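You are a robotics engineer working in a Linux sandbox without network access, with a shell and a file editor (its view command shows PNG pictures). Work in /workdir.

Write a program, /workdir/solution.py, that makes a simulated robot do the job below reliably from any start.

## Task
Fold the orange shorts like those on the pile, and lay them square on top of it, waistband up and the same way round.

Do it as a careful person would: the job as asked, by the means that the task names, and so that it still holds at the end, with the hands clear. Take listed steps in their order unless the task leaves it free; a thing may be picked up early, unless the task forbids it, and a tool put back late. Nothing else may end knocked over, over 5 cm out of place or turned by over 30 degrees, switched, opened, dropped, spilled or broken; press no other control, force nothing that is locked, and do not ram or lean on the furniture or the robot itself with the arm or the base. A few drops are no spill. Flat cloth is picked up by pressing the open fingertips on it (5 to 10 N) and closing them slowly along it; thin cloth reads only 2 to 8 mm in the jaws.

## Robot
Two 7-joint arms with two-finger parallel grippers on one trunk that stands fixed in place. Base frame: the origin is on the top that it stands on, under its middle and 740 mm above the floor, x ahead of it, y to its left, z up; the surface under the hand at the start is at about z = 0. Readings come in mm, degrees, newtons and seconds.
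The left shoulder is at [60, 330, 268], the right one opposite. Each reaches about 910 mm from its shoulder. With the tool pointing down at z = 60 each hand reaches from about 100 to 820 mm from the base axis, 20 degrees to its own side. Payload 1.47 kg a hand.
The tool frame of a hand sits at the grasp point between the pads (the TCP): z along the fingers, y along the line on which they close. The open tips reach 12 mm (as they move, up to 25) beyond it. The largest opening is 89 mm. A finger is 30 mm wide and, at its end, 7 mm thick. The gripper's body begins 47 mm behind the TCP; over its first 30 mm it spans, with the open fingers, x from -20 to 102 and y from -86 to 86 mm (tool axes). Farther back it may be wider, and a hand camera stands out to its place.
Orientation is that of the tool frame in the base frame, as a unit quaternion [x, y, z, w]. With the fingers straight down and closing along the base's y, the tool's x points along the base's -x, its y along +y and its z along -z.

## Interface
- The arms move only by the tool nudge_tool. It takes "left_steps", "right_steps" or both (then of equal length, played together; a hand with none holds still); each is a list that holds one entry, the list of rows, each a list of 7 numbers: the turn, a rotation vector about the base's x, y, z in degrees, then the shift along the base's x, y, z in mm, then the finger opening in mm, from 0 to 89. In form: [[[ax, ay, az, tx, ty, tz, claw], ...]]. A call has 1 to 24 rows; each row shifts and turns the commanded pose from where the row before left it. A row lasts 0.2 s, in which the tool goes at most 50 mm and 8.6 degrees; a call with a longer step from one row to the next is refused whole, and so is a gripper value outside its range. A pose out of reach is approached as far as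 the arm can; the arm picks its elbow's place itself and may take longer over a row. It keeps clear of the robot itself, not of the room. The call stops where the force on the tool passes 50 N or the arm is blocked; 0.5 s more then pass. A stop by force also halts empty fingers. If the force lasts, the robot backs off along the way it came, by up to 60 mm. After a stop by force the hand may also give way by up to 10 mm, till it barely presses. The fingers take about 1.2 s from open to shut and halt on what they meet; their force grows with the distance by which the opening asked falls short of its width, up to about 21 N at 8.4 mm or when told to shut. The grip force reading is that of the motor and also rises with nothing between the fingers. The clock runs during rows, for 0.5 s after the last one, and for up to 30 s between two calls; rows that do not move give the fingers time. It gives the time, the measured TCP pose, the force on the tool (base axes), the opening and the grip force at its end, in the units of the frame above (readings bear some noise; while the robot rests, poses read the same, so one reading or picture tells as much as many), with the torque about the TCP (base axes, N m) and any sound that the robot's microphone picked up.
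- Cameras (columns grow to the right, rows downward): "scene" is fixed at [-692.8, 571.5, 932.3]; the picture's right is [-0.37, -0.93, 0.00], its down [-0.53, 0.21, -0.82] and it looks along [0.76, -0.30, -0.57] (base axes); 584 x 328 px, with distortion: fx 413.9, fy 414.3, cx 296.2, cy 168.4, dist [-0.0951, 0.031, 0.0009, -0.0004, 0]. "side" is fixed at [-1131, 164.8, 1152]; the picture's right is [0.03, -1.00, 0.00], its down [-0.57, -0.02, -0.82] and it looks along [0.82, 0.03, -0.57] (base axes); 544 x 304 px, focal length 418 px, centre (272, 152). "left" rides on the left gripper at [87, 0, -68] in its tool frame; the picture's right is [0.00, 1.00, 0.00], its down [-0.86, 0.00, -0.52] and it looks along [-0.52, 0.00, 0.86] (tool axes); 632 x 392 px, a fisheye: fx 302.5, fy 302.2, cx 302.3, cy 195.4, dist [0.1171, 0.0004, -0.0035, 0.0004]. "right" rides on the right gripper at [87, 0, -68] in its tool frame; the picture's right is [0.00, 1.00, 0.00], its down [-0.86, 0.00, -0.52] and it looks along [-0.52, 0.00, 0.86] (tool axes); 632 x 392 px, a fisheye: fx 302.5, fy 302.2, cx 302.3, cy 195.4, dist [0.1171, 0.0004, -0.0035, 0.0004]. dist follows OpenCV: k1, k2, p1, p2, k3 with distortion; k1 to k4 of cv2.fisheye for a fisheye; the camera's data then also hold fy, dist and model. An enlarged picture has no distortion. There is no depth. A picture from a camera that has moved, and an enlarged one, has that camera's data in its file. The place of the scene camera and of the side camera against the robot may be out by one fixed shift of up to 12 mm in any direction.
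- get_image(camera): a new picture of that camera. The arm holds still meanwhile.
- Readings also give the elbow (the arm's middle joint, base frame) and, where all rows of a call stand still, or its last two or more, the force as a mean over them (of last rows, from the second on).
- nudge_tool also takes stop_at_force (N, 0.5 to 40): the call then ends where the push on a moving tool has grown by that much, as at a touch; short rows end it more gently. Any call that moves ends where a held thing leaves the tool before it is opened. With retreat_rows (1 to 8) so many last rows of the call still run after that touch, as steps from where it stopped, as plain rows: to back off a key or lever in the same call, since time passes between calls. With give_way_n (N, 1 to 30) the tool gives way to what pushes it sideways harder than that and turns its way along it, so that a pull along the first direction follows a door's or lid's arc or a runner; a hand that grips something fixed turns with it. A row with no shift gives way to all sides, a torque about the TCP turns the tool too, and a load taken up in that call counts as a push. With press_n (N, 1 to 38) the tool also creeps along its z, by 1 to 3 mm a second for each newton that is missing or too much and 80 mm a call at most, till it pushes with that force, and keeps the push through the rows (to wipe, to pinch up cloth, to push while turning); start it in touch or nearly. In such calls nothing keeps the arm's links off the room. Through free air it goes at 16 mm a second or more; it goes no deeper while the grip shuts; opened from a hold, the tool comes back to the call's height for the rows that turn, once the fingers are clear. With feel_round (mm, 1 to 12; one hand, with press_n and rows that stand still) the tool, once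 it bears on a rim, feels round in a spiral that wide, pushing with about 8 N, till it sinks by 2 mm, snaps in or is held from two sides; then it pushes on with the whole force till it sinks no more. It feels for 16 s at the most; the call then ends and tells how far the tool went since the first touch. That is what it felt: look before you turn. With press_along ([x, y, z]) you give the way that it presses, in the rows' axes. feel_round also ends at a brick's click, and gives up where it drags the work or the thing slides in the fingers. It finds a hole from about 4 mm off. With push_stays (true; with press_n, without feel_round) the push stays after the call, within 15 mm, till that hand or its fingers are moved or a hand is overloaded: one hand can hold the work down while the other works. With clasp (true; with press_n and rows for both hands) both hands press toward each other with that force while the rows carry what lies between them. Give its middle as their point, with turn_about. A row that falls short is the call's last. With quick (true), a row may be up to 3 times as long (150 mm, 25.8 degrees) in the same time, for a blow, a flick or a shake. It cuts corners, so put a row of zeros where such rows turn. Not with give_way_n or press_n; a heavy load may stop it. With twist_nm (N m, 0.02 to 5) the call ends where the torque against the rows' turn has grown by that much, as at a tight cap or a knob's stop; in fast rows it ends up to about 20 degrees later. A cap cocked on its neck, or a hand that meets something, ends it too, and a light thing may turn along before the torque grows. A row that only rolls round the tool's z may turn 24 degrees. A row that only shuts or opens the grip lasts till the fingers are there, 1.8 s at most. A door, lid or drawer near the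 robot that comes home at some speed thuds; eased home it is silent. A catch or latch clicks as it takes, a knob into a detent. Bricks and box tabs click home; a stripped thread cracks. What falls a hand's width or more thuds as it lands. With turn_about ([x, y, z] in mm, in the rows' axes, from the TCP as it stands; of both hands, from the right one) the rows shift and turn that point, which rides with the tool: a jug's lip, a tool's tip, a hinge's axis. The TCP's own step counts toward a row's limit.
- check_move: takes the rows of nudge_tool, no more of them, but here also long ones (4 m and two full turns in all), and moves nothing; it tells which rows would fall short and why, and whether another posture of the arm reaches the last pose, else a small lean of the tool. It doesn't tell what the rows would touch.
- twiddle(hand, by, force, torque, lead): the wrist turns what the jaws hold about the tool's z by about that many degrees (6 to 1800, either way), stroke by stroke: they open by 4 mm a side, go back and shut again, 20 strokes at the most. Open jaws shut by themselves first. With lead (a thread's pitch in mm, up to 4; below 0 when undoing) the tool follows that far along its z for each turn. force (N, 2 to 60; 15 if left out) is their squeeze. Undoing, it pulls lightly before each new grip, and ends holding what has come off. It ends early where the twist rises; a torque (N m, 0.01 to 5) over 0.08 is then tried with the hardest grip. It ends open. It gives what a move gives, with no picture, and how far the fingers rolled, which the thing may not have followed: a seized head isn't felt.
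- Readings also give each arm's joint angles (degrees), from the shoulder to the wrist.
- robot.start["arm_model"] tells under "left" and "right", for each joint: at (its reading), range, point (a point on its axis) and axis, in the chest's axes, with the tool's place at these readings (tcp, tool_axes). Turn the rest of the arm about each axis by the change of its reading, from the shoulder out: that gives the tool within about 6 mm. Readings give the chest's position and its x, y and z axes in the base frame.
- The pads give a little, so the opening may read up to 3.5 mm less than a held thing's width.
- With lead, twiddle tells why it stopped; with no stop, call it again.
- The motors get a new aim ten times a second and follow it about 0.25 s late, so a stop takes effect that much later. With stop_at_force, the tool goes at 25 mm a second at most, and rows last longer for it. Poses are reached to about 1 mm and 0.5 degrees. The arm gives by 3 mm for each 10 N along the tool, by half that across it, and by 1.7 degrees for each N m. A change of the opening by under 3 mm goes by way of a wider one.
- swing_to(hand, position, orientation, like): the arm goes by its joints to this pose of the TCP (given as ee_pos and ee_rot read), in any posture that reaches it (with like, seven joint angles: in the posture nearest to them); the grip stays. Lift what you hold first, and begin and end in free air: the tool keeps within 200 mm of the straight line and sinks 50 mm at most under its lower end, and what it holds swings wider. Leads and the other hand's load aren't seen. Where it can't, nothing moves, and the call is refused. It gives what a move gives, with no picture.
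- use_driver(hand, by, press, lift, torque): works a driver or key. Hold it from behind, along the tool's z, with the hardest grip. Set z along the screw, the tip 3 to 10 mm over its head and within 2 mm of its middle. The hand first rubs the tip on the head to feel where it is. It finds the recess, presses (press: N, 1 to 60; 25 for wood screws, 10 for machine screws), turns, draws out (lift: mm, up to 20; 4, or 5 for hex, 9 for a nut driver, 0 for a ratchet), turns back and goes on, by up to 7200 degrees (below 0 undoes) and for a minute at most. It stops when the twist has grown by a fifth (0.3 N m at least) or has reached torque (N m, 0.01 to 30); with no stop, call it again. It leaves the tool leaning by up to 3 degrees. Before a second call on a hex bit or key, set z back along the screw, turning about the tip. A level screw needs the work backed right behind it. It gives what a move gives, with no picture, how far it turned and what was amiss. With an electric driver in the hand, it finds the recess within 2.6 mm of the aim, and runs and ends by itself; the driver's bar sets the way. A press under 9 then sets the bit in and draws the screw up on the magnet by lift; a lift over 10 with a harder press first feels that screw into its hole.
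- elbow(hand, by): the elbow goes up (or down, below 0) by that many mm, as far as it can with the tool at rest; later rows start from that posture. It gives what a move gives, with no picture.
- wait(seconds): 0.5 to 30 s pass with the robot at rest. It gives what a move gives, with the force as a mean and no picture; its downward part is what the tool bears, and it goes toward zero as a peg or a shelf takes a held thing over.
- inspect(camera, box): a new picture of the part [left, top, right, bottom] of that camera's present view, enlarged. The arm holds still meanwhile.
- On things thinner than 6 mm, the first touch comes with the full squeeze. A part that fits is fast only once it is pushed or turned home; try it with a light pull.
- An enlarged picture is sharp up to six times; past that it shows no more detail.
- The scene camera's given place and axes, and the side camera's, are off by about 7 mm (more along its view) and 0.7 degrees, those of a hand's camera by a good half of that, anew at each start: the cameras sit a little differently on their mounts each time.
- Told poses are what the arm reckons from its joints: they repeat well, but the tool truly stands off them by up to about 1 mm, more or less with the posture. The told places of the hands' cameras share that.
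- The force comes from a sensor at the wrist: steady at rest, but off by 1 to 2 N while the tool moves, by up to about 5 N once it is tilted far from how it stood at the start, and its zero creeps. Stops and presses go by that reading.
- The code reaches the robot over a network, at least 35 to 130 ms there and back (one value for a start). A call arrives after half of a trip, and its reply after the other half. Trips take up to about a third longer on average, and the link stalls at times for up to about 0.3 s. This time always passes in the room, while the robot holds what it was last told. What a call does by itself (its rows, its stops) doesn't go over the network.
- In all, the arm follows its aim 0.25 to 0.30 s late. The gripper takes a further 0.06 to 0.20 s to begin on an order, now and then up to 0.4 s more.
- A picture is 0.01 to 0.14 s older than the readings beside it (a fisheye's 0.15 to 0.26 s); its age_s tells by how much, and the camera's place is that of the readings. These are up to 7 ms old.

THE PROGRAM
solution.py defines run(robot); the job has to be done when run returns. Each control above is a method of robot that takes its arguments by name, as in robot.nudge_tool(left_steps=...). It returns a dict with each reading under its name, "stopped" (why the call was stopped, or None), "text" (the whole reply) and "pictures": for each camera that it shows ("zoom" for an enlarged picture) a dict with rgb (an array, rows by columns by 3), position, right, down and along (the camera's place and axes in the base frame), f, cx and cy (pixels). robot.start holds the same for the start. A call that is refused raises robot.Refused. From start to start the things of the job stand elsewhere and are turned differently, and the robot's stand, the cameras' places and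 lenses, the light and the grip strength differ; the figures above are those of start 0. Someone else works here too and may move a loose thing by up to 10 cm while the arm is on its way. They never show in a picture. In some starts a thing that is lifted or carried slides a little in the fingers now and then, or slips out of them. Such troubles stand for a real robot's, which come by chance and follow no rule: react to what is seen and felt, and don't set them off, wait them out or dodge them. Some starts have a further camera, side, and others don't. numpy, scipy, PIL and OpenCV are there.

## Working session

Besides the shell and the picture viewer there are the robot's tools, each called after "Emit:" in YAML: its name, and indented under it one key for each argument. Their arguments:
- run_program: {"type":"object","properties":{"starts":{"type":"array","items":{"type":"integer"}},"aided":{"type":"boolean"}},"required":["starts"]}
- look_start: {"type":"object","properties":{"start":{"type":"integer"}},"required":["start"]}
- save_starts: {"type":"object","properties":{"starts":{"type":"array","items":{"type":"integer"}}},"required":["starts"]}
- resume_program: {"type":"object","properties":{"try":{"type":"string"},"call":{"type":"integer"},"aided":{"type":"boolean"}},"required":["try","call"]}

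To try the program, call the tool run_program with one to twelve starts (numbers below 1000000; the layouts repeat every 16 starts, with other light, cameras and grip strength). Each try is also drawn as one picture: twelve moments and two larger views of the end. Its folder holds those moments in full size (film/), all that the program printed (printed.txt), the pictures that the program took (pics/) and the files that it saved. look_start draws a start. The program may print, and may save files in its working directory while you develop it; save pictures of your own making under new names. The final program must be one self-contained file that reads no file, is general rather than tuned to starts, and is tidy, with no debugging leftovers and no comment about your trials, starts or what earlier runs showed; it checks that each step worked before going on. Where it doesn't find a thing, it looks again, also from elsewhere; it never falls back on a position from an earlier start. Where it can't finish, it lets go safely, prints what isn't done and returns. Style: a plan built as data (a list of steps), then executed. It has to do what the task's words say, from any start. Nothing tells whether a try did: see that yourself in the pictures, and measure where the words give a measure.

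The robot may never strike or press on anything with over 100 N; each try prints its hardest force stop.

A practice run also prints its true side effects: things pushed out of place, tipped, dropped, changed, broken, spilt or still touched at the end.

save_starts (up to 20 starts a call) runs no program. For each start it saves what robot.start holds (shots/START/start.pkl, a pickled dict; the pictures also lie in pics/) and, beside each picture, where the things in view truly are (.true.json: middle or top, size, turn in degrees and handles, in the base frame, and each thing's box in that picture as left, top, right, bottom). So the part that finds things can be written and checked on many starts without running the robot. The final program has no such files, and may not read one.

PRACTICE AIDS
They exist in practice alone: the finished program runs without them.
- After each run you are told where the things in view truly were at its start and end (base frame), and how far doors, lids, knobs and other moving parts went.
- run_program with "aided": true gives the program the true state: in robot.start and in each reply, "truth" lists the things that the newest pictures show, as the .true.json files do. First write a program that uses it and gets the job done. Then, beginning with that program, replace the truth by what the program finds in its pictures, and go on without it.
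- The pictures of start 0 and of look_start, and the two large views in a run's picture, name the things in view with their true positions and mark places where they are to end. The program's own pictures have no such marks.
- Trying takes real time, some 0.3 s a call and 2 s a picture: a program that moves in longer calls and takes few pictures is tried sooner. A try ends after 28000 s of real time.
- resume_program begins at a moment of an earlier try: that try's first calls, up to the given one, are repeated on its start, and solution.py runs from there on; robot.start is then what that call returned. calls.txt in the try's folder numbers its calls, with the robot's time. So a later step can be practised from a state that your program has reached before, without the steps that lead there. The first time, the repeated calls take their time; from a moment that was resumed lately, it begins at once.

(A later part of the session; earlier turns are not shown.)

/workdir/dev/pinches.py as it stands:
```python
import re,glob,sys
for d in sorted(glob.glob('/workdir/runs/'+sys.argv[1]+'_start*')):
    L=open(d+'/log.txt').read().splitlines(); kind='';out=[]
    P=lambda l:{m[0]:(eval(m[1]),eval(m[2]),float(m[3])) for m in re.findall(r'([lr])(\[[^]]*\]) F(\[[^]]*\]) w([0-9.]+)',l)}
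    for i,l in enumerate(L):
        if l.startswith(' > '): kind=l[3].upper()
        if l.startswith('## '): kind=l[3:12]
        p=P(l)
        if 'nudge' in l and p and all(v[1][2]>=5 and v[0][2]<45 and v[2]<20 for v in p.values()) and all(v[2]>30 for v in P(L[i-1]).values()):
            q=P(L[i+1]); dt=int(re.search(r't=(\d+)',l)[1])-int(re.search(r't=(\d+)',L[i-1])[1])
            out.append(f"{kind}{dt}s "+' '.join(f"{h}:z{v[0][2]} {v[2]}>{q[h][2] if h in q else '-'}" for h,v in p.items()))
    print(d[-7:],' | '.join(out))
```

```bash
cd /workdir; cat dev/sum.sh dev/maps.py dev/mont.py; cat runs/017_start8/log.txt | cut -c1-260
```

```text
#!/bin/bash
cd /workdir
for d in runs/$1_start*; do echo "== $d"; grep -E '^(##|!!|END| >|  band|  fit (flat|half)|  packet|  squint|  PILE|  OVER)|STOP|REFUSED|NOTE' $d/log.txt | sed -E 's/ q\[[^]]*\]//g; s/ real=[0-9]+ call=/ c/; s/^## (....[^=]*) t=/##\1 t/; s/^  fit (flat|half).* iou ([0-9.]+) gap ([0-9]+)/\1\2g\3/; s/^  band /b/; s/ True/+/; s/ False/-/; s/bNone-/b-/; s/ > draw_out/D/; s/ > spread/S/; s/ > recover/R/; s/ > hang_by_waist/W/; s/ +/ /g' | cut -c1-${2:-150} | tr '\n' '|' | sed -E 's/\|##(open|fold leg on|measure)/\n##\1/g'; echo; done
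import sys,glob,cv2,numpy as np
sys.path.insert(0,'/workdir/dev')
from mont import mont
ims=[];lab=[]
size=int(sys.argv[2])
for d in sys.argv[3:]:
    d,_,rng=d.partition(':')
    fs=sorted(glob.glob(f'/workdir/runs/{d}/m*_*.png'))
    if rng:
        a,b=[int(x) for x in rng.split('-')]; fs=[f for f in fs if a<=int(f.split('/m')[-1][:2])<=b]
    for f in fs:
        i=cv2.imread(f); S=480
        if i.shape[0]<S:
            p=S-i.shape[0]; i=cv2.copyMakeBorder(i,p//2,p-p//2,p//2,p-p//2,cv2.BORDER_CONSTANT)
        ims.append(cv2.resize(i,(size,size),interpolation=cv2.INTER_AREA)); lab.append(d.split('start')[-1]+' '+f.split('/')[-1][:3])
mont(ims,int(sys.argv[1]),'/workdir/dev/m1.png',labels=lab)
import sys,cv2,numpy as np
def mont(files,cols,out,scale=1.0,labels=None):
    ims=[cv2.imread(f) if isinstance(f,str) else f for f in files]
    h=max(i.shape[0] for i in ims if i is not None); w=max(i.shape[1] for i in ims if i is not None)
    rows=(len(ims)+cols-1)//cols
    M=np.zeros((rows*h,cols*w,3),np.uint8)
    for k,i in enumerate(ims):
        if i is None: continue
        i=i.copy()
        l=labels[k] if labels else (files[k][-28:] if isinstance(files[k],str) else str(k))
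        cv2.putText(i,l,(3,14),cv2.FONT_HERSHEY_SIMPLEX,0.5,(0,255,255),1)
        M[k//cols*h:k//cols*h+i.shape[0],k%cols*w:k%cols*w+i.shape[1]]=i
    if scale!=1: M=cv2.resize(M,None,fx=scale,fy=scale,interpolation=cv2.INTER_AREA if scale<1 else cv2.INTER_CUBIC)
    cv2.imwrite(out,M)
if __name__=='__main__':
    mont(sys.argv[4:],int(sys.argv[2]),sys.argv[1],float(sys.argv[3]))
## find the shorts and the pile t=0 real=0 call=0
   1 swing t=4 l[340,330,345] F[0,0,0] w88.8 q[0,-39,0,131,0,88,0] 
   2 swing t=7 r[340,-330,345] F[0,0,0] w88.8 q[0,-39,0,131,0,87,0] 
   3 nudge t=9 l[340,330,345] F[0,0,0] w45.2 q[0,-39,0,131,0,88,0] r[340,-330,345] F[0,0,0] w45.2 q[0,-39,0,131,0,87,0] 
   4 swing t=12 r[327,-66,528] F[0,0,0] w45.2 q[32,-22,16,92,-9,95,45] 
  fit folded [236, -359] -93.4 -1 iou 0.753 gap 35
  fit folded [272, 183] 131.0 1 iou 0.336 gap 74
   6 swing t=15 r[207,-435,318] F[0,0,0] w45.2 q[-22,-48,3,140,-12,102,134] 
 pile m01 [109, -504] [([116, -511, 38], -90.0), ([108, -522, 22], -89.0), ([112, -514, 7], -91.0)] T[[142,154,1],[124,235,2],[73,198,1],[75,157,1]] n[1,145,6] open 0.25 top 110.0
  fit folded [211, -411] 179.9 1 iou 0.966 gap 10
## feel the pile's height t=15 real=22 call=8
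   9 swing t=19 r[143,-527,224] F[0,0,0] w45.2 q[-65,-39,-2,150,-1,85,1] 
   10 nudge t=20 r[144,-527,154] F[0,0,0] w0.0 q[-64,-34,-2,158,-1,71,1] 
   11 nudge t=24 r[144,-527,72] F[0,0,1] w0.0 q[-64,-22,-4,165,-2,52,1] STOP stopped in row 10 (right hand): the force on the tool changed by as much as was asked; the commanded pose now lies on the row's line, as far along as the tool got
   12 nudge t=26 r[143,-527,224] F[0,0,0] w44.9 q[-63,-40,-4,150,-2,84,2] 
## check the camera t=26 real=36 call=12
   13 swing t=29 r[192,-487,324] F[0,0,0] w44.9 q[-33,-44,1,137,-14,101,134] 
 pile m02 [107, -505] [([116, -511, 38], -90.0), ([108, -522, 22], -89.0), ([112, -514, 7], -91.0)] T[[142,154,1],[124,235,2],[73,198,1],[75,157,1]] n[1,145,6] open 0.25 top 110.0
  fit folded [209, -410] -179.3 1 iou 0.956 gap 10
  PILE [ 208.7 -411.7] 179.6 [188, 208] top 45.9
   16 swing t=35 r[86,-534,324] F[0,0,0] w44.9 q[-87,-45,-9,137,10,99,-126] 
 pile m03 [113, -492] [([116, -511, 38], -90.0), ([108, -522, 22], -89.0), ([112, -514, 7], -91.0)] T[[142,154,1],[124,235,2],[73,198,1],[75,157,1]] n[1,145,6] open 0.25 top 110.0
  fit folded [216, -398] -179.7 1 iou 0.956 gap 10
  PILE [ 214.5 -398.7] 179.7 [188, 209] top 45.9
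  squint [5.3839827 4.7279999]
## open the shorts out t=35 real=53 call=18
   19 swing t=40 r[113,128,428] F[0,0,0] w44.9 q[80,-18,3,108,0,69,1] 
 seen m04 [107, 154] area 28 T[[142,154,1],[124,235,2],[73,198,1],[75,157,1]] n[1,145,6] open 0.25 top 110.0
  band None False
 > draw_out
   22 swing t=41 r[185,120,227] F[0,0,0] w44.9 q[73,0,-1,118,6,62,2] 
   23 nudge t=43 r[186,121,34] F[0,-1,4] w46.0 q[71,18,2,130,8,32,-1] 
   24 nudge t=46 r[169,130,35] F[2,-1,8] w6.4 q[73,19,3,129,7,31,2] 
   25 nudge t=50 r[321,50,488] F[0,0,-1] w4.0 q[60,-18,-4,101,-1,72,37] 
   26 nudge t=52 r[321,49,489] F[0,0,-1] w4.0 q[59,-18,-2,102,-1,72,37] 
   27 nudge t=56 r[481,-360,38] F[0,1,2] w3.6 q[42,17,-44,138,22,32,-40] 
   28 nudge t=58 r[482,-367,187] F[0,0,0] w31.6 q[46,-9,-50,130,-8,56,-18] 
   29 swing t=60 r[327,-66,528] F[0,0,-1] w31.6 q[32,-22,16,92,-9,95,45] 
   31 swing t=62 r[351,-246,528] F[0,0,0] w31.6 q[26,-38,-2,105,-10,94,22] 
 seen m05 [423, -245] area 50 T[[428,-261,1],[414,-54,13],[418,-121,2],[305,-261,25]] n[393,-226,2] open 0.45 top 59.0
  band None False
 > draw_out
   34 swing t=65 r[410,-64,227] F[0,0,0] w31.6 q[29,-3,10,120,-4,66,40] 
   35 nudge t=67 r[409,-63,32] F[0,0,0] w46.0 q[26,17,12,132,-13,35,48] 
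   36 nudge t=70 r[411,-83,27] F[-1,0,8] w3.2 q[24,16,12,135,-13,33,45] 
   37 nudge t=73 r[322,51,489] F[0,0,-2] w2.9 q[30,-20,19,101,10,73,29] 
   38 nudge t=76 r[322,52,489] F[0,0,-1] w2.9 q[28,-20,21,101,10,72,29] 
   39 nudge t=80 r[480,-361,37] F[0,0,0] w2.9 q[11,12,-15,139,6,29,-28] 
   40 nudge t=82 r[482,-367,187] F[0,0,-1] w31.6 q[11,-6,-15,131,-2,55,-23] 
   41 swing t=84 r[328,-66,528] F[0,0,0] w31.6 q[32,-22,16,92,-9,95,45] 
 seen m06 [412, -140] area 65 T[[368,62,8],[493,-377,8],[342,-140,1],[382,-37,1]] n[330,-60,12] open 0.58 top 52.0
  band None False
 > spread
   44 swing t=88 r[489,-384,226] F[0,0,0] w31.6 q[3,-5,-12,122,4,66,-38] 
   45 swing t=90 l[371,62,227] F[0,0,0] w45.2 q[22,-15,17,134,7,56,72] 
   46 nudge t=92 l[372,62,31] F[0,0,0] w43.6 q[22,10,17,146,-5,20,80] r[488,-384,31] F[0,0,0] w43.6 q[2,16,-10,134,12,34,-45] 
   47 nudge t=100 l[385,45,27] F[-1,0,8] w3.2 q[24,14,16,142,-7,20,82] r[481,-367,27] F[0,-2,7] w4.4 q[3,15,-9,136,12,32,-44] 
   48 nudge t=103 l[329,116,412] F[0,0,0] w3.2 q[29,-24,7,110,2,94,-9] r[328,-243,410] F[0,0,-1] w3.6 q[15,-35,2,118,1,97,-28] 
   49 nudge t=106 l[329,117,411] F[0,0,-1] w3.2 q[28,-24,8,110,3,94,-9] r[328,-244,410] F[0,0,-1] w3.6 q[15,-35,1,118,1,97,-28] 
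   50 nudge t=110 l[545,116,36] F[0,0,0] w3.2 q[21,27,3,115,-3,38,-19] r[545,-244,36] F[0,0,0] w3.6 q[11,22,-1,123,1,35,-36] 
   51 nudge t=112 l[550,122,185] F[0,0,0] w32.4 q[19,14,4,106,-2,60,-21] r[549,-249,186] F[0,0,-1] w31.6 q[10,8,-1,115,0,58,-36] 
   52 swing t=114 l[340,330,345] F[0,0,0] w32.4 q[0,-39,0,131,0,87,0] 
   53 swing t=116 r[328,-66,528] F[0,0,-1] w31.6 q[31,-22,16,92,-9,95,45] 
 seen m07 [393, -68] area 76 T[[553,122,9],[569,-250,17],[248,-162,9],[284,45,1]] n[250,-37,3] open 0.68 top 36.0
  band 224 True
## lay them flat t=116 real=480 call=55
 > hang_by_waist
  band 224 True
   56 swing t=119 r[242,-138,227] F[0,0,0] w31.6 q[14,-53,29,154,21,72,109] 
   57 swing t=122 l[264,40,227] F[0,0,0] w32.4 q[40,-26,16,142,4,60,121] 
   58 nudge t=124 l[264,40,32] F[0,0,0] w52.4 q[33,2,22,155,-13,20,135] r[242,-137,32] F[0,0,0] w51.6 q[8,-19,52,171,30,22,112] 
   59 nudge t=127 l[287,30,27] F[-1,1,7] w11.2 q[32,6,20,151,-18,20,137] r[268,-132,27] F[-2,-1,9] w2.0 q[-2,-13,55,168,22,18,114] 
   60 nudge t=130 l[385,18,413] F[0,0,-1] w11.2 q[24,-3,19,89,2,94,133] r[385,-148,413] F[0,0,-1] w2.0 q[-7,-21,27,104,10,94,110] 
   61 nudge t=130 l[384,16,414] F[0,0,-1] w11.2 q[24,-3,19,90,1,93,133] r[384,-146,414] F[0,0,-1] w2.0 q[-7,-20,28,104,9,95,111] 
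   62 nudge t=131 l[385,25,415] F[0,-1,-1] w11.2 q[23,-4,19,90,1,94,132] r[385,-155,415] F[0,1,-1] w2.0 q[-7,-22,26,105,10,94,108] 
   63 nudge t=134 l[386,26,415] F[0,0,-1] w11.2 q[22,-4,20,90,1,94,132] r[385,-156,415] F[0,0,-1] w2.0 q[-8,-22,27,105,10,94,108] 
   64 nudge t=139 l[262,26,33] F[0,0,0] w11.6 q[29,4,27,153,-16,22,161] r[262,-156,33] F[0,0,0] w2.0 q[12,-17,39,172,21,19,120] 
   65 nudge t=141 l[251,26,184] F[0,0,0] w32.4 q[36,-21,21,144,8,54,142] r[252,-156,183] F[0,0,0] w32.0 q[17,-47,25,160,19,64,116] 
   66 swing t=145 l[340,331,345] F[0,0,0] w32.4 q[0,-39,0,131,0,87,0] 
   67 swing t=147 r[328,-66,528] F[1,0,0] w32.0 q[28,-22,18,92,-7,94,44] 
 seen m08 [411, -55] area 98 T[[551,118,9],[504,-236,1],[258,-183,14],[251,55,8]] n[251,-56,4] open 0.86 top 39.0
  fit flat [249, -59] 1.3 1 iou 0.897 gap 32
 > hang_by_waist
  band 245 True
   70 swing t=150 r[250,-166,226] F[0,0,0] w32.0 q[10,-56,27,157,21,73,109] 
   71 swing t=152 l[242,35,226] F[0,0,0] w32.4 q[80,-27,-17,142,-14,62,-17] 
   72 nudge t=154 l[243,36,33] F[0,0,0] w51.6 q[78,1,-19,156,-11,22,-18] r[250,-165,32] F[0,0,0] w52.0 q[13,-21,41,175,30,20,112] 
   73 nudge t=162 l[268,34,28] F[-1,0,7] w3.2 q[76,4,-20,154,-9,20,-23] r[275,-164,30] F[-2,-1,7] w2.9 q[5,-15,43,172,23,18,112] 
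   74 nudge t=164 l[384,36,411] F[0,0,-1] w2.9 q[70,-6,-25,93,-3,93,-45] r[384,-165,413] F[0,0,-1] w2.0 q[-3,-22,22,106,8,94,108] 
   75 nudge t=167 l[384,36,411] F[0,0,-1] w2.9 q[72,-6,-27,93,-3,93,-45] r[384,-165,412] F[0,0,-1] w2.0 q[-4,-22,23,106,9,94,108] 
   76 nudge t=172 l[263,37,34] F[0,0,1] w2.9 q[70,2,-14,155,-10,21,-24] r[263,-165,33] F[1,0,1] w2.0 q[14,-18,34,174,20,19,120] 
   77 nudge t=175 l[254,36,183] F[0,0,0] w32.0 q[70,-21,-12,145,-7,55,-27] r[253,-165,184] F[0,0,0] w32.0 q[18,-48,22,161,17,64,116] 
   78 swing t=177 l[340,330,344] F[0,0,0] w32.0 q[0,-39,0,131,0,87,0] 
   79 swing t=179 r[328,-66,529] F[0,0,0] w32.0 q[30,-22,17,92,-8,95,45] 
 seen m09 [413, -63] area 104 T[[559,133,17],[523,-242,1],[247,-187,16],[251,61,6]] n[250,-56,2] open 0.92 top 30.0
  fit flat [246, -60] -0.6 1 iou 0.939 gap 18
## fold leg on leg t=179 real=750 call=81
  fit flat [246, -60] -0.6 1 iou 0.939 gap 18
   82 swing t=182 r[510,133,227] F[0,0,0] w32.0 q[50,42,-6,56,0,86,46] 
   83 swing t=184 l[313,80,227] F[0,0,0] w32.0 q[28,-25,14,142,11,60,34] 
   84 nudge t=186 l[313,81,32] F[0,0,0] w43.9 q[27,2,17,155,10,20,34] r[529,133,33] F[0,0,0] w43.9 q[49,54,-5,69,1,61,46] 
   85 nudge t=193 l[314,60,27] F[2,2,7] w3.6 q[28,5,17,153,7,18,39] r[529,114,27] F[-1,1,7] w6.8 q[48,51,-5,75,1,58,45] 
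   86 nudge t=198 l[308,-190,34] F[1,0,1] w3.2 q[55,51,19,74,-22,77,78] r[525,-255,32] F[-2,2,5] w4.4 q[9,20,-6,128,38,37,-28] 
   87 nudge t=200 l[307,-200,182] F[0,0,0] w32.0 q[49,32,23,82,-15,75,73] r[524,-265,182] F[0,0,0] w32.4 q[15,2,-10,122,8,55,1] 
## fold the legs up t=200 real=889 call=87
   88 swing t=203 l[340,330,344] F[0,0,0] w32.0 q[0,-38,0,131,0,87,0] 
   89 swing t=205 r[338,-158,408] F[0,0,0] w32.4 q[36,-41,3,128,-11,77,39] 
 seen m10 [413, -162] area 53 T[[550,-272,17],[523,-243,1],[245,-188,11],[246,-184,23]] n[246,-73,17] open 0.47 top 31.0
  fit half [247, -65] -1.9 -1 iou 0.934 gap 14
   92 swing t=207 r[512,-266,228] F[0,0,0] w32.4 q[13,0,-10,117,11,67,92] 
   93 swing t=211 l[513,-150,229] F[0,0,0] w32.0 q[41,39,2,63,10,76,128] 
   94 nudge t=214 l[560,-151,34] F[0,0,0] w43.9 q[39,58,2,62,12,59,122] r[543,-267,34] F[0,0,0] w44.5 q[7,23,-3,122,19,40,82] 
   95 nudge t=221 l[542,-152,31] F[2,-1,7] w6.0 q[40,54,2,69,12,55,122] r[526,-266,30] F[2,-1,7] w7.5 q[8,21,-3,126,20,37,82] 
   96 nudge t=224 l[332,-138,40] F[1,1,3] w4.8 q[64,24,-4,125,-2,18,149] r[332,-254,40] F[0,0,0] w4.0 q[26,-15,-7,176,31,7,82] 
   97 nudge t=228 l[319,-138,188] F[0,0,0] w31.6 q[65,12,-4,110,0,54,148] r[321,-250,190] F[0,0,0] w32.0 q[42,-47,-25,160,-19,61,126] 
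## measure the pile t=228 real=1045 call=97
   98 swing t=230 r[194,-472,324] F[0,0,0] w32.0 q[-26,-46,-1,138,-14,102,136] 
 pile m11 [112, -498] [([116, -511, 38], -90.0), ([108, -522, 22], -89.0), ([112, -514, 7], -91.0)] T[[311,-257,19],[398,-197,22],[245,-189,10],[247,-185,23]] n[246,-74,17] open 0.3 top 52.0
  fit folded [214, -404] -179.5 1 iou 0.955 gap 10
## lay them on the pile t=230 real=1050 call=100
   101 swing t=234 l[339,330,344] F[0,0,0] w31.6 q[0,-38,0,131,0,88,0] 
   102 swing t=236 r[272,-167,348] F[0,-1,0] w32.0 q[52,-55,-1,144,-17,79,53] 
 seen m12 [346, -158] area 32 T[[311,-257,19],[398,-197,22],[245,-189,10],[247,-185,23]] n[246,-74,17] open 0.3 top 52.0
  fit folded [246, -64] -2.6 -1 iou 0.894 gap 15
  packet [246, -66] -1.5 [190, 197]
   105 swing t=239 r[432,-163,233] F[0,0,0] w32.0 q[21,3,-1,111,7,85,110] 
   106 nudge t=240 r[432,-162,38] F[0,0,0] w56.0 q[21,20,0,124,10,55,106] 
   107 nudge t=244 r[410,-161,32] F[2,0,11] w10.4 q[21,17,0,129,10,52,106] 
   108 nudge t=249 r[243,-504,259] F[0,0,-1] w8.5 q[2,-56,-32,148,-26,85,76] 
   109 nudge t=252 r[51,-501,84] F[2,-1,1] w8.1 q[-68,-95,-85,172,-57,88,15] 
   110 nudge t=254 r[41,-502,237] F[1,0,0] w32.0 q[-48,-86,-35,158,-28,98,31] 
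## check the pile t=254 real=1157 call=110
   111 swing t=257 r[193,-480,334] F[0,0,0] w32.0 q[-28,-44,-1,136,-15,103,135] 
 pile m13 [127, -500] [([116, -511, 38], -90.0), ([108, -522, 22], -89.0), ([112, -514, 7], -91.0)] T[[155,-599,53],[116,-571,46],[246,-542,38],[229,-547,24]] n[244,-433,25] open 0.32 top 79.0
  OVERHANG [33, 0, -3, -3]
## take the hands away t=257 real=1162 call=113
   114 swing t=261 r[340,-330,345] F[0,0,0] w32.0 q[0,-39,0,131,0,87,0] 
END real=1165
```

```bash
cd /workdir; ls runs/017_start8 runs/017_start8/film | head -70; python3 dev/maps.py 3 480 017_start8:8-13; cat runs/017_start8/printed.txt
```

```text
runs/017_start8:
calls.txt
film
film.png
log.txt
m01.npz
m01_pile.png
m02.npz
m02_pile.png
m03.npz
m03_pile.png
m04.npz
m04_shorts.png
m05.npz
m05_shorts.png
m06.npz
m06_shorts.png
m07.npz
m07_shorts.png
m08.npz
m08_shorts.png
m09.npz
m09_shorts.png
m10.npz
m10_shorts.png
m11.npz
m11_pile.png
m12.npz
m12_shorts.png
m13.npz
m13_pile.png
pics
printed.txt
solution.py

runs/017_start8/film:
00_0s.png
01_20s.png
02_35s.png
03_56s.png
04_76s.png
05_100s.png
06_112s.png
07_134s.png
08_162s.png
09_193s.png
10_221s.png
11_261s.png
The shorts lie folded on the pile.
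```

View /workdir/dev/m1.png

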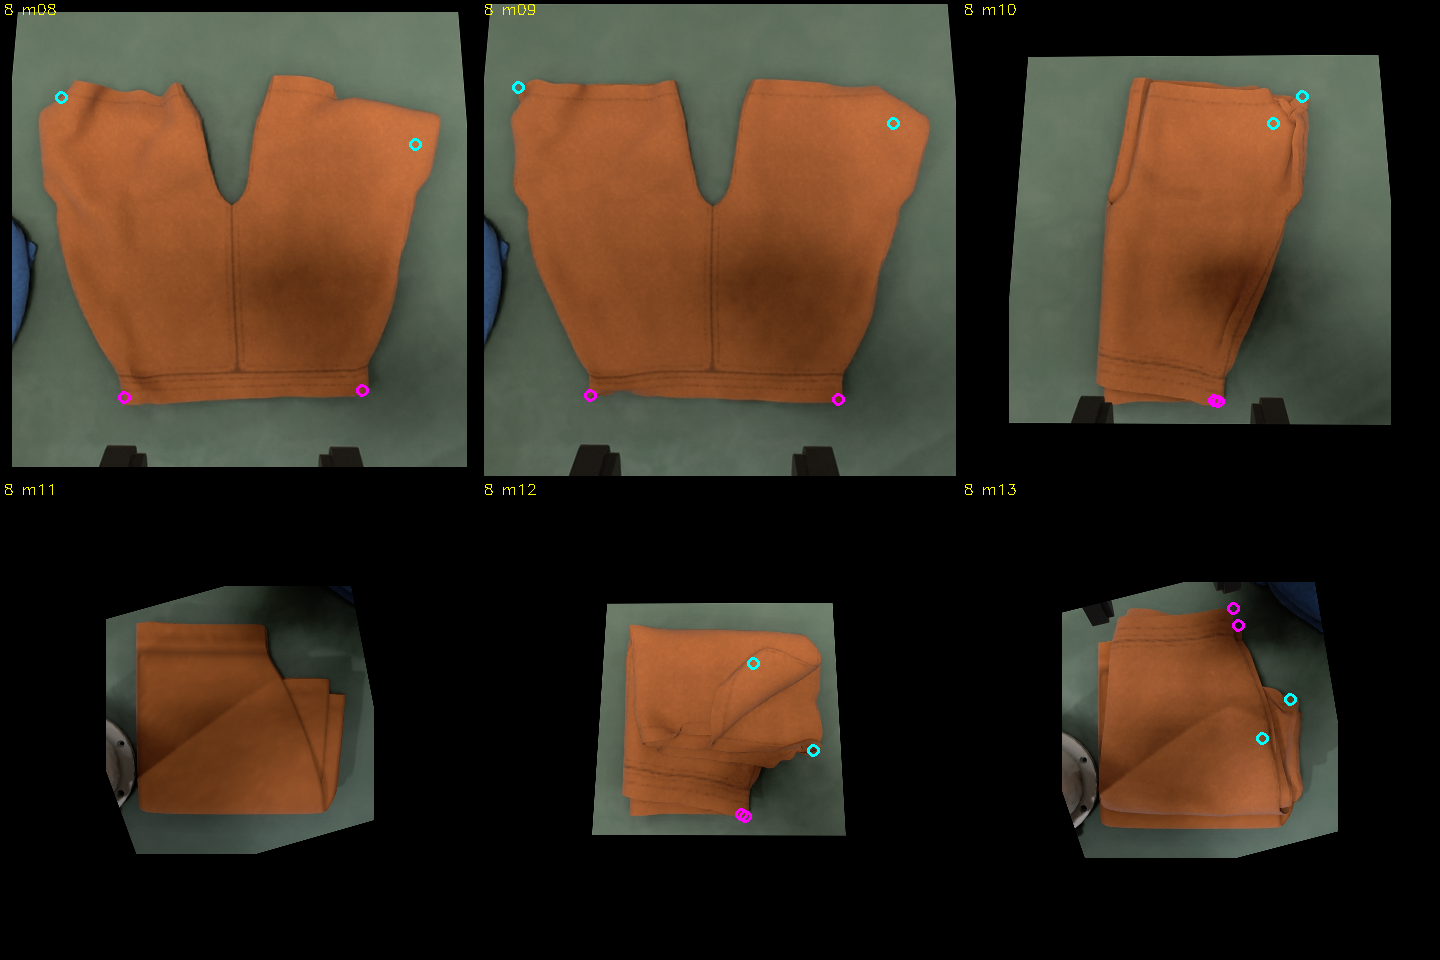

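```bash
cd /workdir; dev/sum.sh 017 110; nproc; python3 dev/pinches.py 017 | tail -30; ls runs/017_start10/pics | head -12
```

```text
== runs/017_start0
##find the shorts and the pile t0 c0|##feel the pile's height t14 c8| 11 nudge t=24 r[151,-517,73] F[0,0,0] w0.0 STOP stopped in row 9 (right hand): the force on the tool changed |##check the camera t25 c12| PILE [ 215.1 -402.2] -179.9 [187, 206] top 46.6| PILE [ 213.3 -404.6] -179.9 [188, 207] top 46.6| squint [-1.33357495 -0.63016631]
##open the shorts out t35 c18|b-|D|b-|D|b-|S|b-|S|b-|D|b204-|S|b-|S|b155+|##lay them flat t238 c105|W|b155+| REFUSED swing_to it found no way there; nothing moved {'hand': 'left', 'position': [312.02111651674494, -32.5| 111 nudge t=251 l[344,-30,148] F[2,21,-5] w2.4 r[329,-140,148] F[-2,-21,5] w3.3 NOTE right hand out of reach,| 112 nudge t=252 l[348,-28,183] F[3,21,-11] w2.4 r[336,-136,175] F[-3,-20,10] w3.3 NOTE right hand out of reac|!! Trouble('a hand did not get to its place')|R| 114 nudge t=255 l[346,-36,146] F[1,5,-1] w44.7 NOTE left hand out of reach, approached as far as the arm can:| 115 nudge t=257 r[328,-144,142] F[0,0,0] w45.3 STOP stopped in row 5 (left hand): the force on the tool passe
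##open the shorts out t257 c115|b-|D|b-|D|END real=1313|
== runs/017_start10
##find the shorts and the pile t0 c0|##feel the pile's height t19 c13| 16 nudge t=29 r[77,-578,71] F[0,1,3] w0.0 STOP stopped in row 10 (right hand): the force on the tool changed |##check the camera t30 c17| PILE [ 146.6 -457.1] -179.2 [192, 211] top 45.0| PILE [ 158.4 -457.4] -179.3 [192, 211] top 45.0| squint [ 5.96018522 -0.37847197]
##open the shorts out t39 c23|b-|D|b-|D|b202-|S|b246+|##lay them flat t125 c61|W|b246+|flat0.945g32|W|b243+|flat0.952g26|S|W|b241+| 102 nudge t=224 l[285,9,119] F[0,0,-1] w3.1 r[312,-185,120] F[0,0,-1] w0.0 STOP stopped in row 4 (right hand)|!! Trouble('the cloth slipped out of the fingers')|R
##open the shorts out t241 c108|b-|D|!! Trouble('the shorts are nowhere to be seen')|R|END real=1320|
== runs/017_start2
##find the shorts and the pile t0 c0|##feel the pile's height t15 c8| 11 nudge t=25 r[127,-555,72] F[0,0,0] w0.0 STOP stopped in row 10 (right hand): the force on the tool changed|##check the camera t26 c12| PILE [ 206. -443.3] 174.3 [192, 211] top 46.4| PILE [ 216.9 -442.6] 174.5 [192, 211] top 46.4| squint [ 5.40839369 -1.45097976]
##open the shorts out t36 c18|b-|D|b-|D|b203-|S|b243+|##lay them flat t120 c55|W|b243+|flat0.948g24
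##fold leg on leg t147 c67|flat0.948g24|##fold the legs up t168 c73|half0.947g14
##measure the pile t194 c83|##lay them on the pile t196 c86|!! Trouble('the folded shorts are not the shape of those on the pile')|R
##open the shorts out t206 c92|b-|D|b-|D|b269+|##lay them flat t260 c117|W|b269+|END real=1274|
== runs/017_start3
##find the shorts and the pile t0 c0|##feel the pile's height t14 c8| 11 nudge t=23 r[131,-561,72] F[0,0,0] w0.0 STOP stopped in row 10 (right hand): the force on the tool changed|##check the camera t25 c12| PILE [ 183.4 -431.4] -171.6 [193, 213] top 46.1| PILE [ 188.2 -430.8] -171.6 [192, 212] top 46.1| squint [ 2.45086769 -0.42991067]
##open the shorts out t34 c18|b-|D|b-|D|b-|S| 48 nudge t=105 l[431,21,139] F[1,-1,5] w4.3 r[472,-339,138] F[1,-1,3] w0.0 STOP stopped in row 5 (right hand)|!! Trouble('the cloth slipped out of the fingers')|R
##open the shorts out t119 c54|b-|D|b192-|S|b-|S|b-|D|b-|S| 111 nudge t=257 l[329,97,415] F[0,-4,-1] w3.1 r[330,-227,415] F[0,4,0] w4.3 STOP stopped in row 5 (right hand|b-|S|END real=1338|
== runs/017_start4
##find the shorts and the pile t0 c0|##feel the pile's height t13 c8| 11 nudge t=22 r[80,-534,72] F[0,1,0] w0.0 STOP stopped in row 10 (right hand): the force on the tool changed |##check the camera t24 c12| PILE [ 160.6 -426.1] 173.3 [189, 208] top 46.2| PILE [ 166.5 -431. ] 173.5 [189, 208] top 46.2| squint [ 2.84445502 -2.98941839]
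##open the shorts out t33 c18|b-|D|b-|D|b193-|S|b-|S|b-|D|b236+|##lay them flat t168 c79|W|b236+| 85 nudge t=190 l[365,-40,369] F[0,0,-1] w2.0 r[417,-227,374] F[0,0,0] w0.8 STOP stopped in row 23 (right hand|!! Trouble('the cloth slipped out of the fingers')|R
##open the shorts out t205 c91|b-|D|b-|S|b241+|##lay them flat t262 c117|W|b241+|END real=1320|
== runs/017_start5
##find the shorts and the pile t0 c0|##feel the pile's height t14 c8| 11 nudge t=23 r[124,-534,72] F[0,1,1] w0.0 STOP stopped in row 10 (right hand): the force on the tool changed|##check the camera t25 c12| PILE [ 197.7 -419.3] 177.4 [191, 211] top 45.9| PILE [ 195.8 -414. ] 177.5 [191, 210] top 45.9| squint [-0.04068087 2.68906309]
##open the shorts out t34 c18|b-|D|b172-|D|b-|S|b227+|##lay them flat t117 c57|W|b227+|flat0.868g71|W|b199+| 76 nudge t=172 l[384,8,415] F[0,-2,-1] w2.1 r[384,-139,415] F[0,3,0] w2.9 STOP stopped in row 2 (right hand):|flat0.805g68|S|W|b169+|flat0.765g63|S|END real=1253|
== runs/017_start7
##find the shorts and the pile t0 c0|##feel the pile's height t15 c8| 11 nudge t=25 r[126,-552,72] F[0,0,1] w0.0 STOP stopped in row 10 (right hand): the force on the tool changed|##check the camera t26 c12| PILE [ 182.7 -435. ] -175.7 [187, 206] top 45.6| PILE [ 181.8 -435.4] -175.6 [187, 206] top 45.6| squint [-0.40919264 -0.26003591]
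##open the shorts out t36 c18|b-|D|b-|D|b185-|S|b206+|##lay them flat t118 c55|W|b206+| 60 nudge t=135 l[334,-22,104] F[2,-3,4] w10.8 r[351,-173,105] F[1,3,4] w0.0 STOP stopped in row 4 (right hand|!! Trouble('the cloth slipped out of the fingers')|R
##open the shorts out t151 c66|b232+|##lay them flat t156 c70|W|b232+|flat0.522g156|!! Trouble('the shorts would not lie flat')|R|END real=878|
== runs/017_start8
##find the shorts and the pile t0 c0|##feel the pile's height t15 c8| 11 nudge t=24 r[144,-527,72] F[0,0,1] w0.0 STOP stopped in row 10 (right hand): the force on the tool changed|##check the camera t26 c12| PILE [ 208.7 -411.7] 179.6 [188, 208] top 45.9| PILE [ 214.5 -398.7] 179.7 [188, 209] top 45.9| squint [5.3839827 4.7279999]
##open the shorts out t35 c18|b-|D|b-|D|b-|S|b224+|##lay them flat t116 c55|W|b224+|flat0.897g32|W|b245+|flat0.939g18
##fold leg on leg t179 c81|flat0.939g18|##fold the legs up t200 c87|half0.934g14
##measure the pile t228 c97|##lay them on the pile t230 c100| packet [246, -66] -1.5 [190, 197]|##check the pile t254 c110| OVERHANG [33, 0, -3, -3]|##take the hands away t257 c113|END real=1165|
2
_start0 D3s r:z31 4.5>3.9 | D7s r:z27 4.8>2.7 | S8s l:z28 7.5>3.3 r:z26 3.3>3.3 | S7s l:z27 2.7>2.4 r:z26 4.5>3.9 | D2s r:z26 11.1>11.7 | S7s l:z29 6.0>2.7 r:z27 6.9>2.4 | S7s l:z28 6.9>3.6 r:z28 4.5>3.9 | H3s l:z27 6.9>2.4 r:z27 7.5>3.3 | D3s r:z28 2.7>2.7 | D3s r:z28 3.9>-
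start10 D3s r:z37 4.5>3.6 | D7s r:z27 3.1>2.8 | S7s l:z26 3.1>3.1 r:z27 3.6>3.6 | H7s l:z28 3.6>3.1 r:z28 6.4>2.0 | H3s l:z28 12.3>12.0 r:z30 3.9>2.0 | S3s l:z26 2.8>2.5 r:z28 5.3>3.6 | H8s l:z28 3.1>3.1 r:z28 7.6>0.0 | D2s r:z33 5.3>4.8
_start2 D3s r:z34 7.5>5.2 | D3s r:z26 2.3>2.3 | S7s l:z27 2.3>2.3 r:z27 3.5>3.2 | H3s l:z30 4.9>2.0 r:z27 2.0>2.0 | fold leg 7s l:z27 6.7>2.3 r:z30 3.2>3.5 | fold the 7s l:z30 6.4>3.2 r:z32 3.2>3.2 | D7s r:z32 6.1>4.1 | D3s r:z30 3.2>2.9 | H8s l:z29 10.7>10.4 r:z28 2.3>2.0
_start3 D3s r:z37 3.1>3.1 | D7s r:z27 3.1>3.1 | S7s l:z28 4.7>4.3 r:z27 6.5>0.0 | D7s r:z27 4.0>3.7 | S7s l:z27 5.3>4.7 r:z26 3.1>2.8 | S3s l:z27 2.5>2.5 r:z27 3.1>3.1 | D2s r:z30 5.9>4.3 | S7s l:z26 4.3>4.0 r:z33 4.7>4.0 | S7s l:z26 4.7>3.7 r:z32 3.7>3.1
_start4 D2s r:z31 5.2>4.0 | D3s r:z27 2.8>2.8 | S7s l:z28 2.8>2.4 r:z26 3.2>3.2 | S5s l:z27 3.2>3.2 r:z26 3.2>3.2 | D7s r:z28 3.6>3.2 | H4s l:z30 2.0>2.0 r:z28 10.0>10.0 | D7s r:z28 3.2>2.8 | S3s l:z28 6.8>2.8 r:z29 5.6>3.6 | H7s l:z28 3.6>3.2 r:z28 11.6>10.8
_start5 D2s r:z35 8.0>5.5 | D3s r:z29 4.0>3.6 | S8s l:z26 4.0>2.9 r:z28 4.0>3.6 | H8s l:z28 2.5>2.1 r:z28 2.9>2.9 | H7s l:z27 6.5>2.1 r:z28 2.9>2.9 | S4s l:z27 4.0>4.0 r:z28 3.6>3.2 | H7s l:z27 7.2>2.5 r:z28 2.9>2.9 | S7s l:z26 4.8>4.0 r:z26 5.5>2.5
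_start7 D2s r:z35 7.6>6.1 | D3s r:z31 3.2>2.9 | S7s l:z26 3.2>3.2 r:z28 6.8>6.5 | H8s l:z26 11.2>10.8 r:z26 6.8>0.0 | H7s l:z30 2.9>2.5 r:z27 3.6>3.6
_start8 D3s r:z35 6.4>4.0 | D3s r:z27 3.2>2.9 | S8s l:z27 3.2>3.2 r:z27 4.4>3.6 | H3s l:z27 11.2>11.2 r:z27 2.0>2.0 | H8s l:z28 3.2>2.9 r:z30 2.9>2.0 | fold leg 7s l:z27 3.6>3.2 r:z27 6.8>4.4 | fold the 7s l:z31 6.0>4.8 r:z30 7.5>4.0 | lay them 4s r:z32 10.4>8.5
000_left.json
000_left.png
000_right.json
000_right.png
000_scene.json
000_scene.png
000_side.json
000_side.png
006_right.json
006_right.png
009_right.json
009_right.png
```

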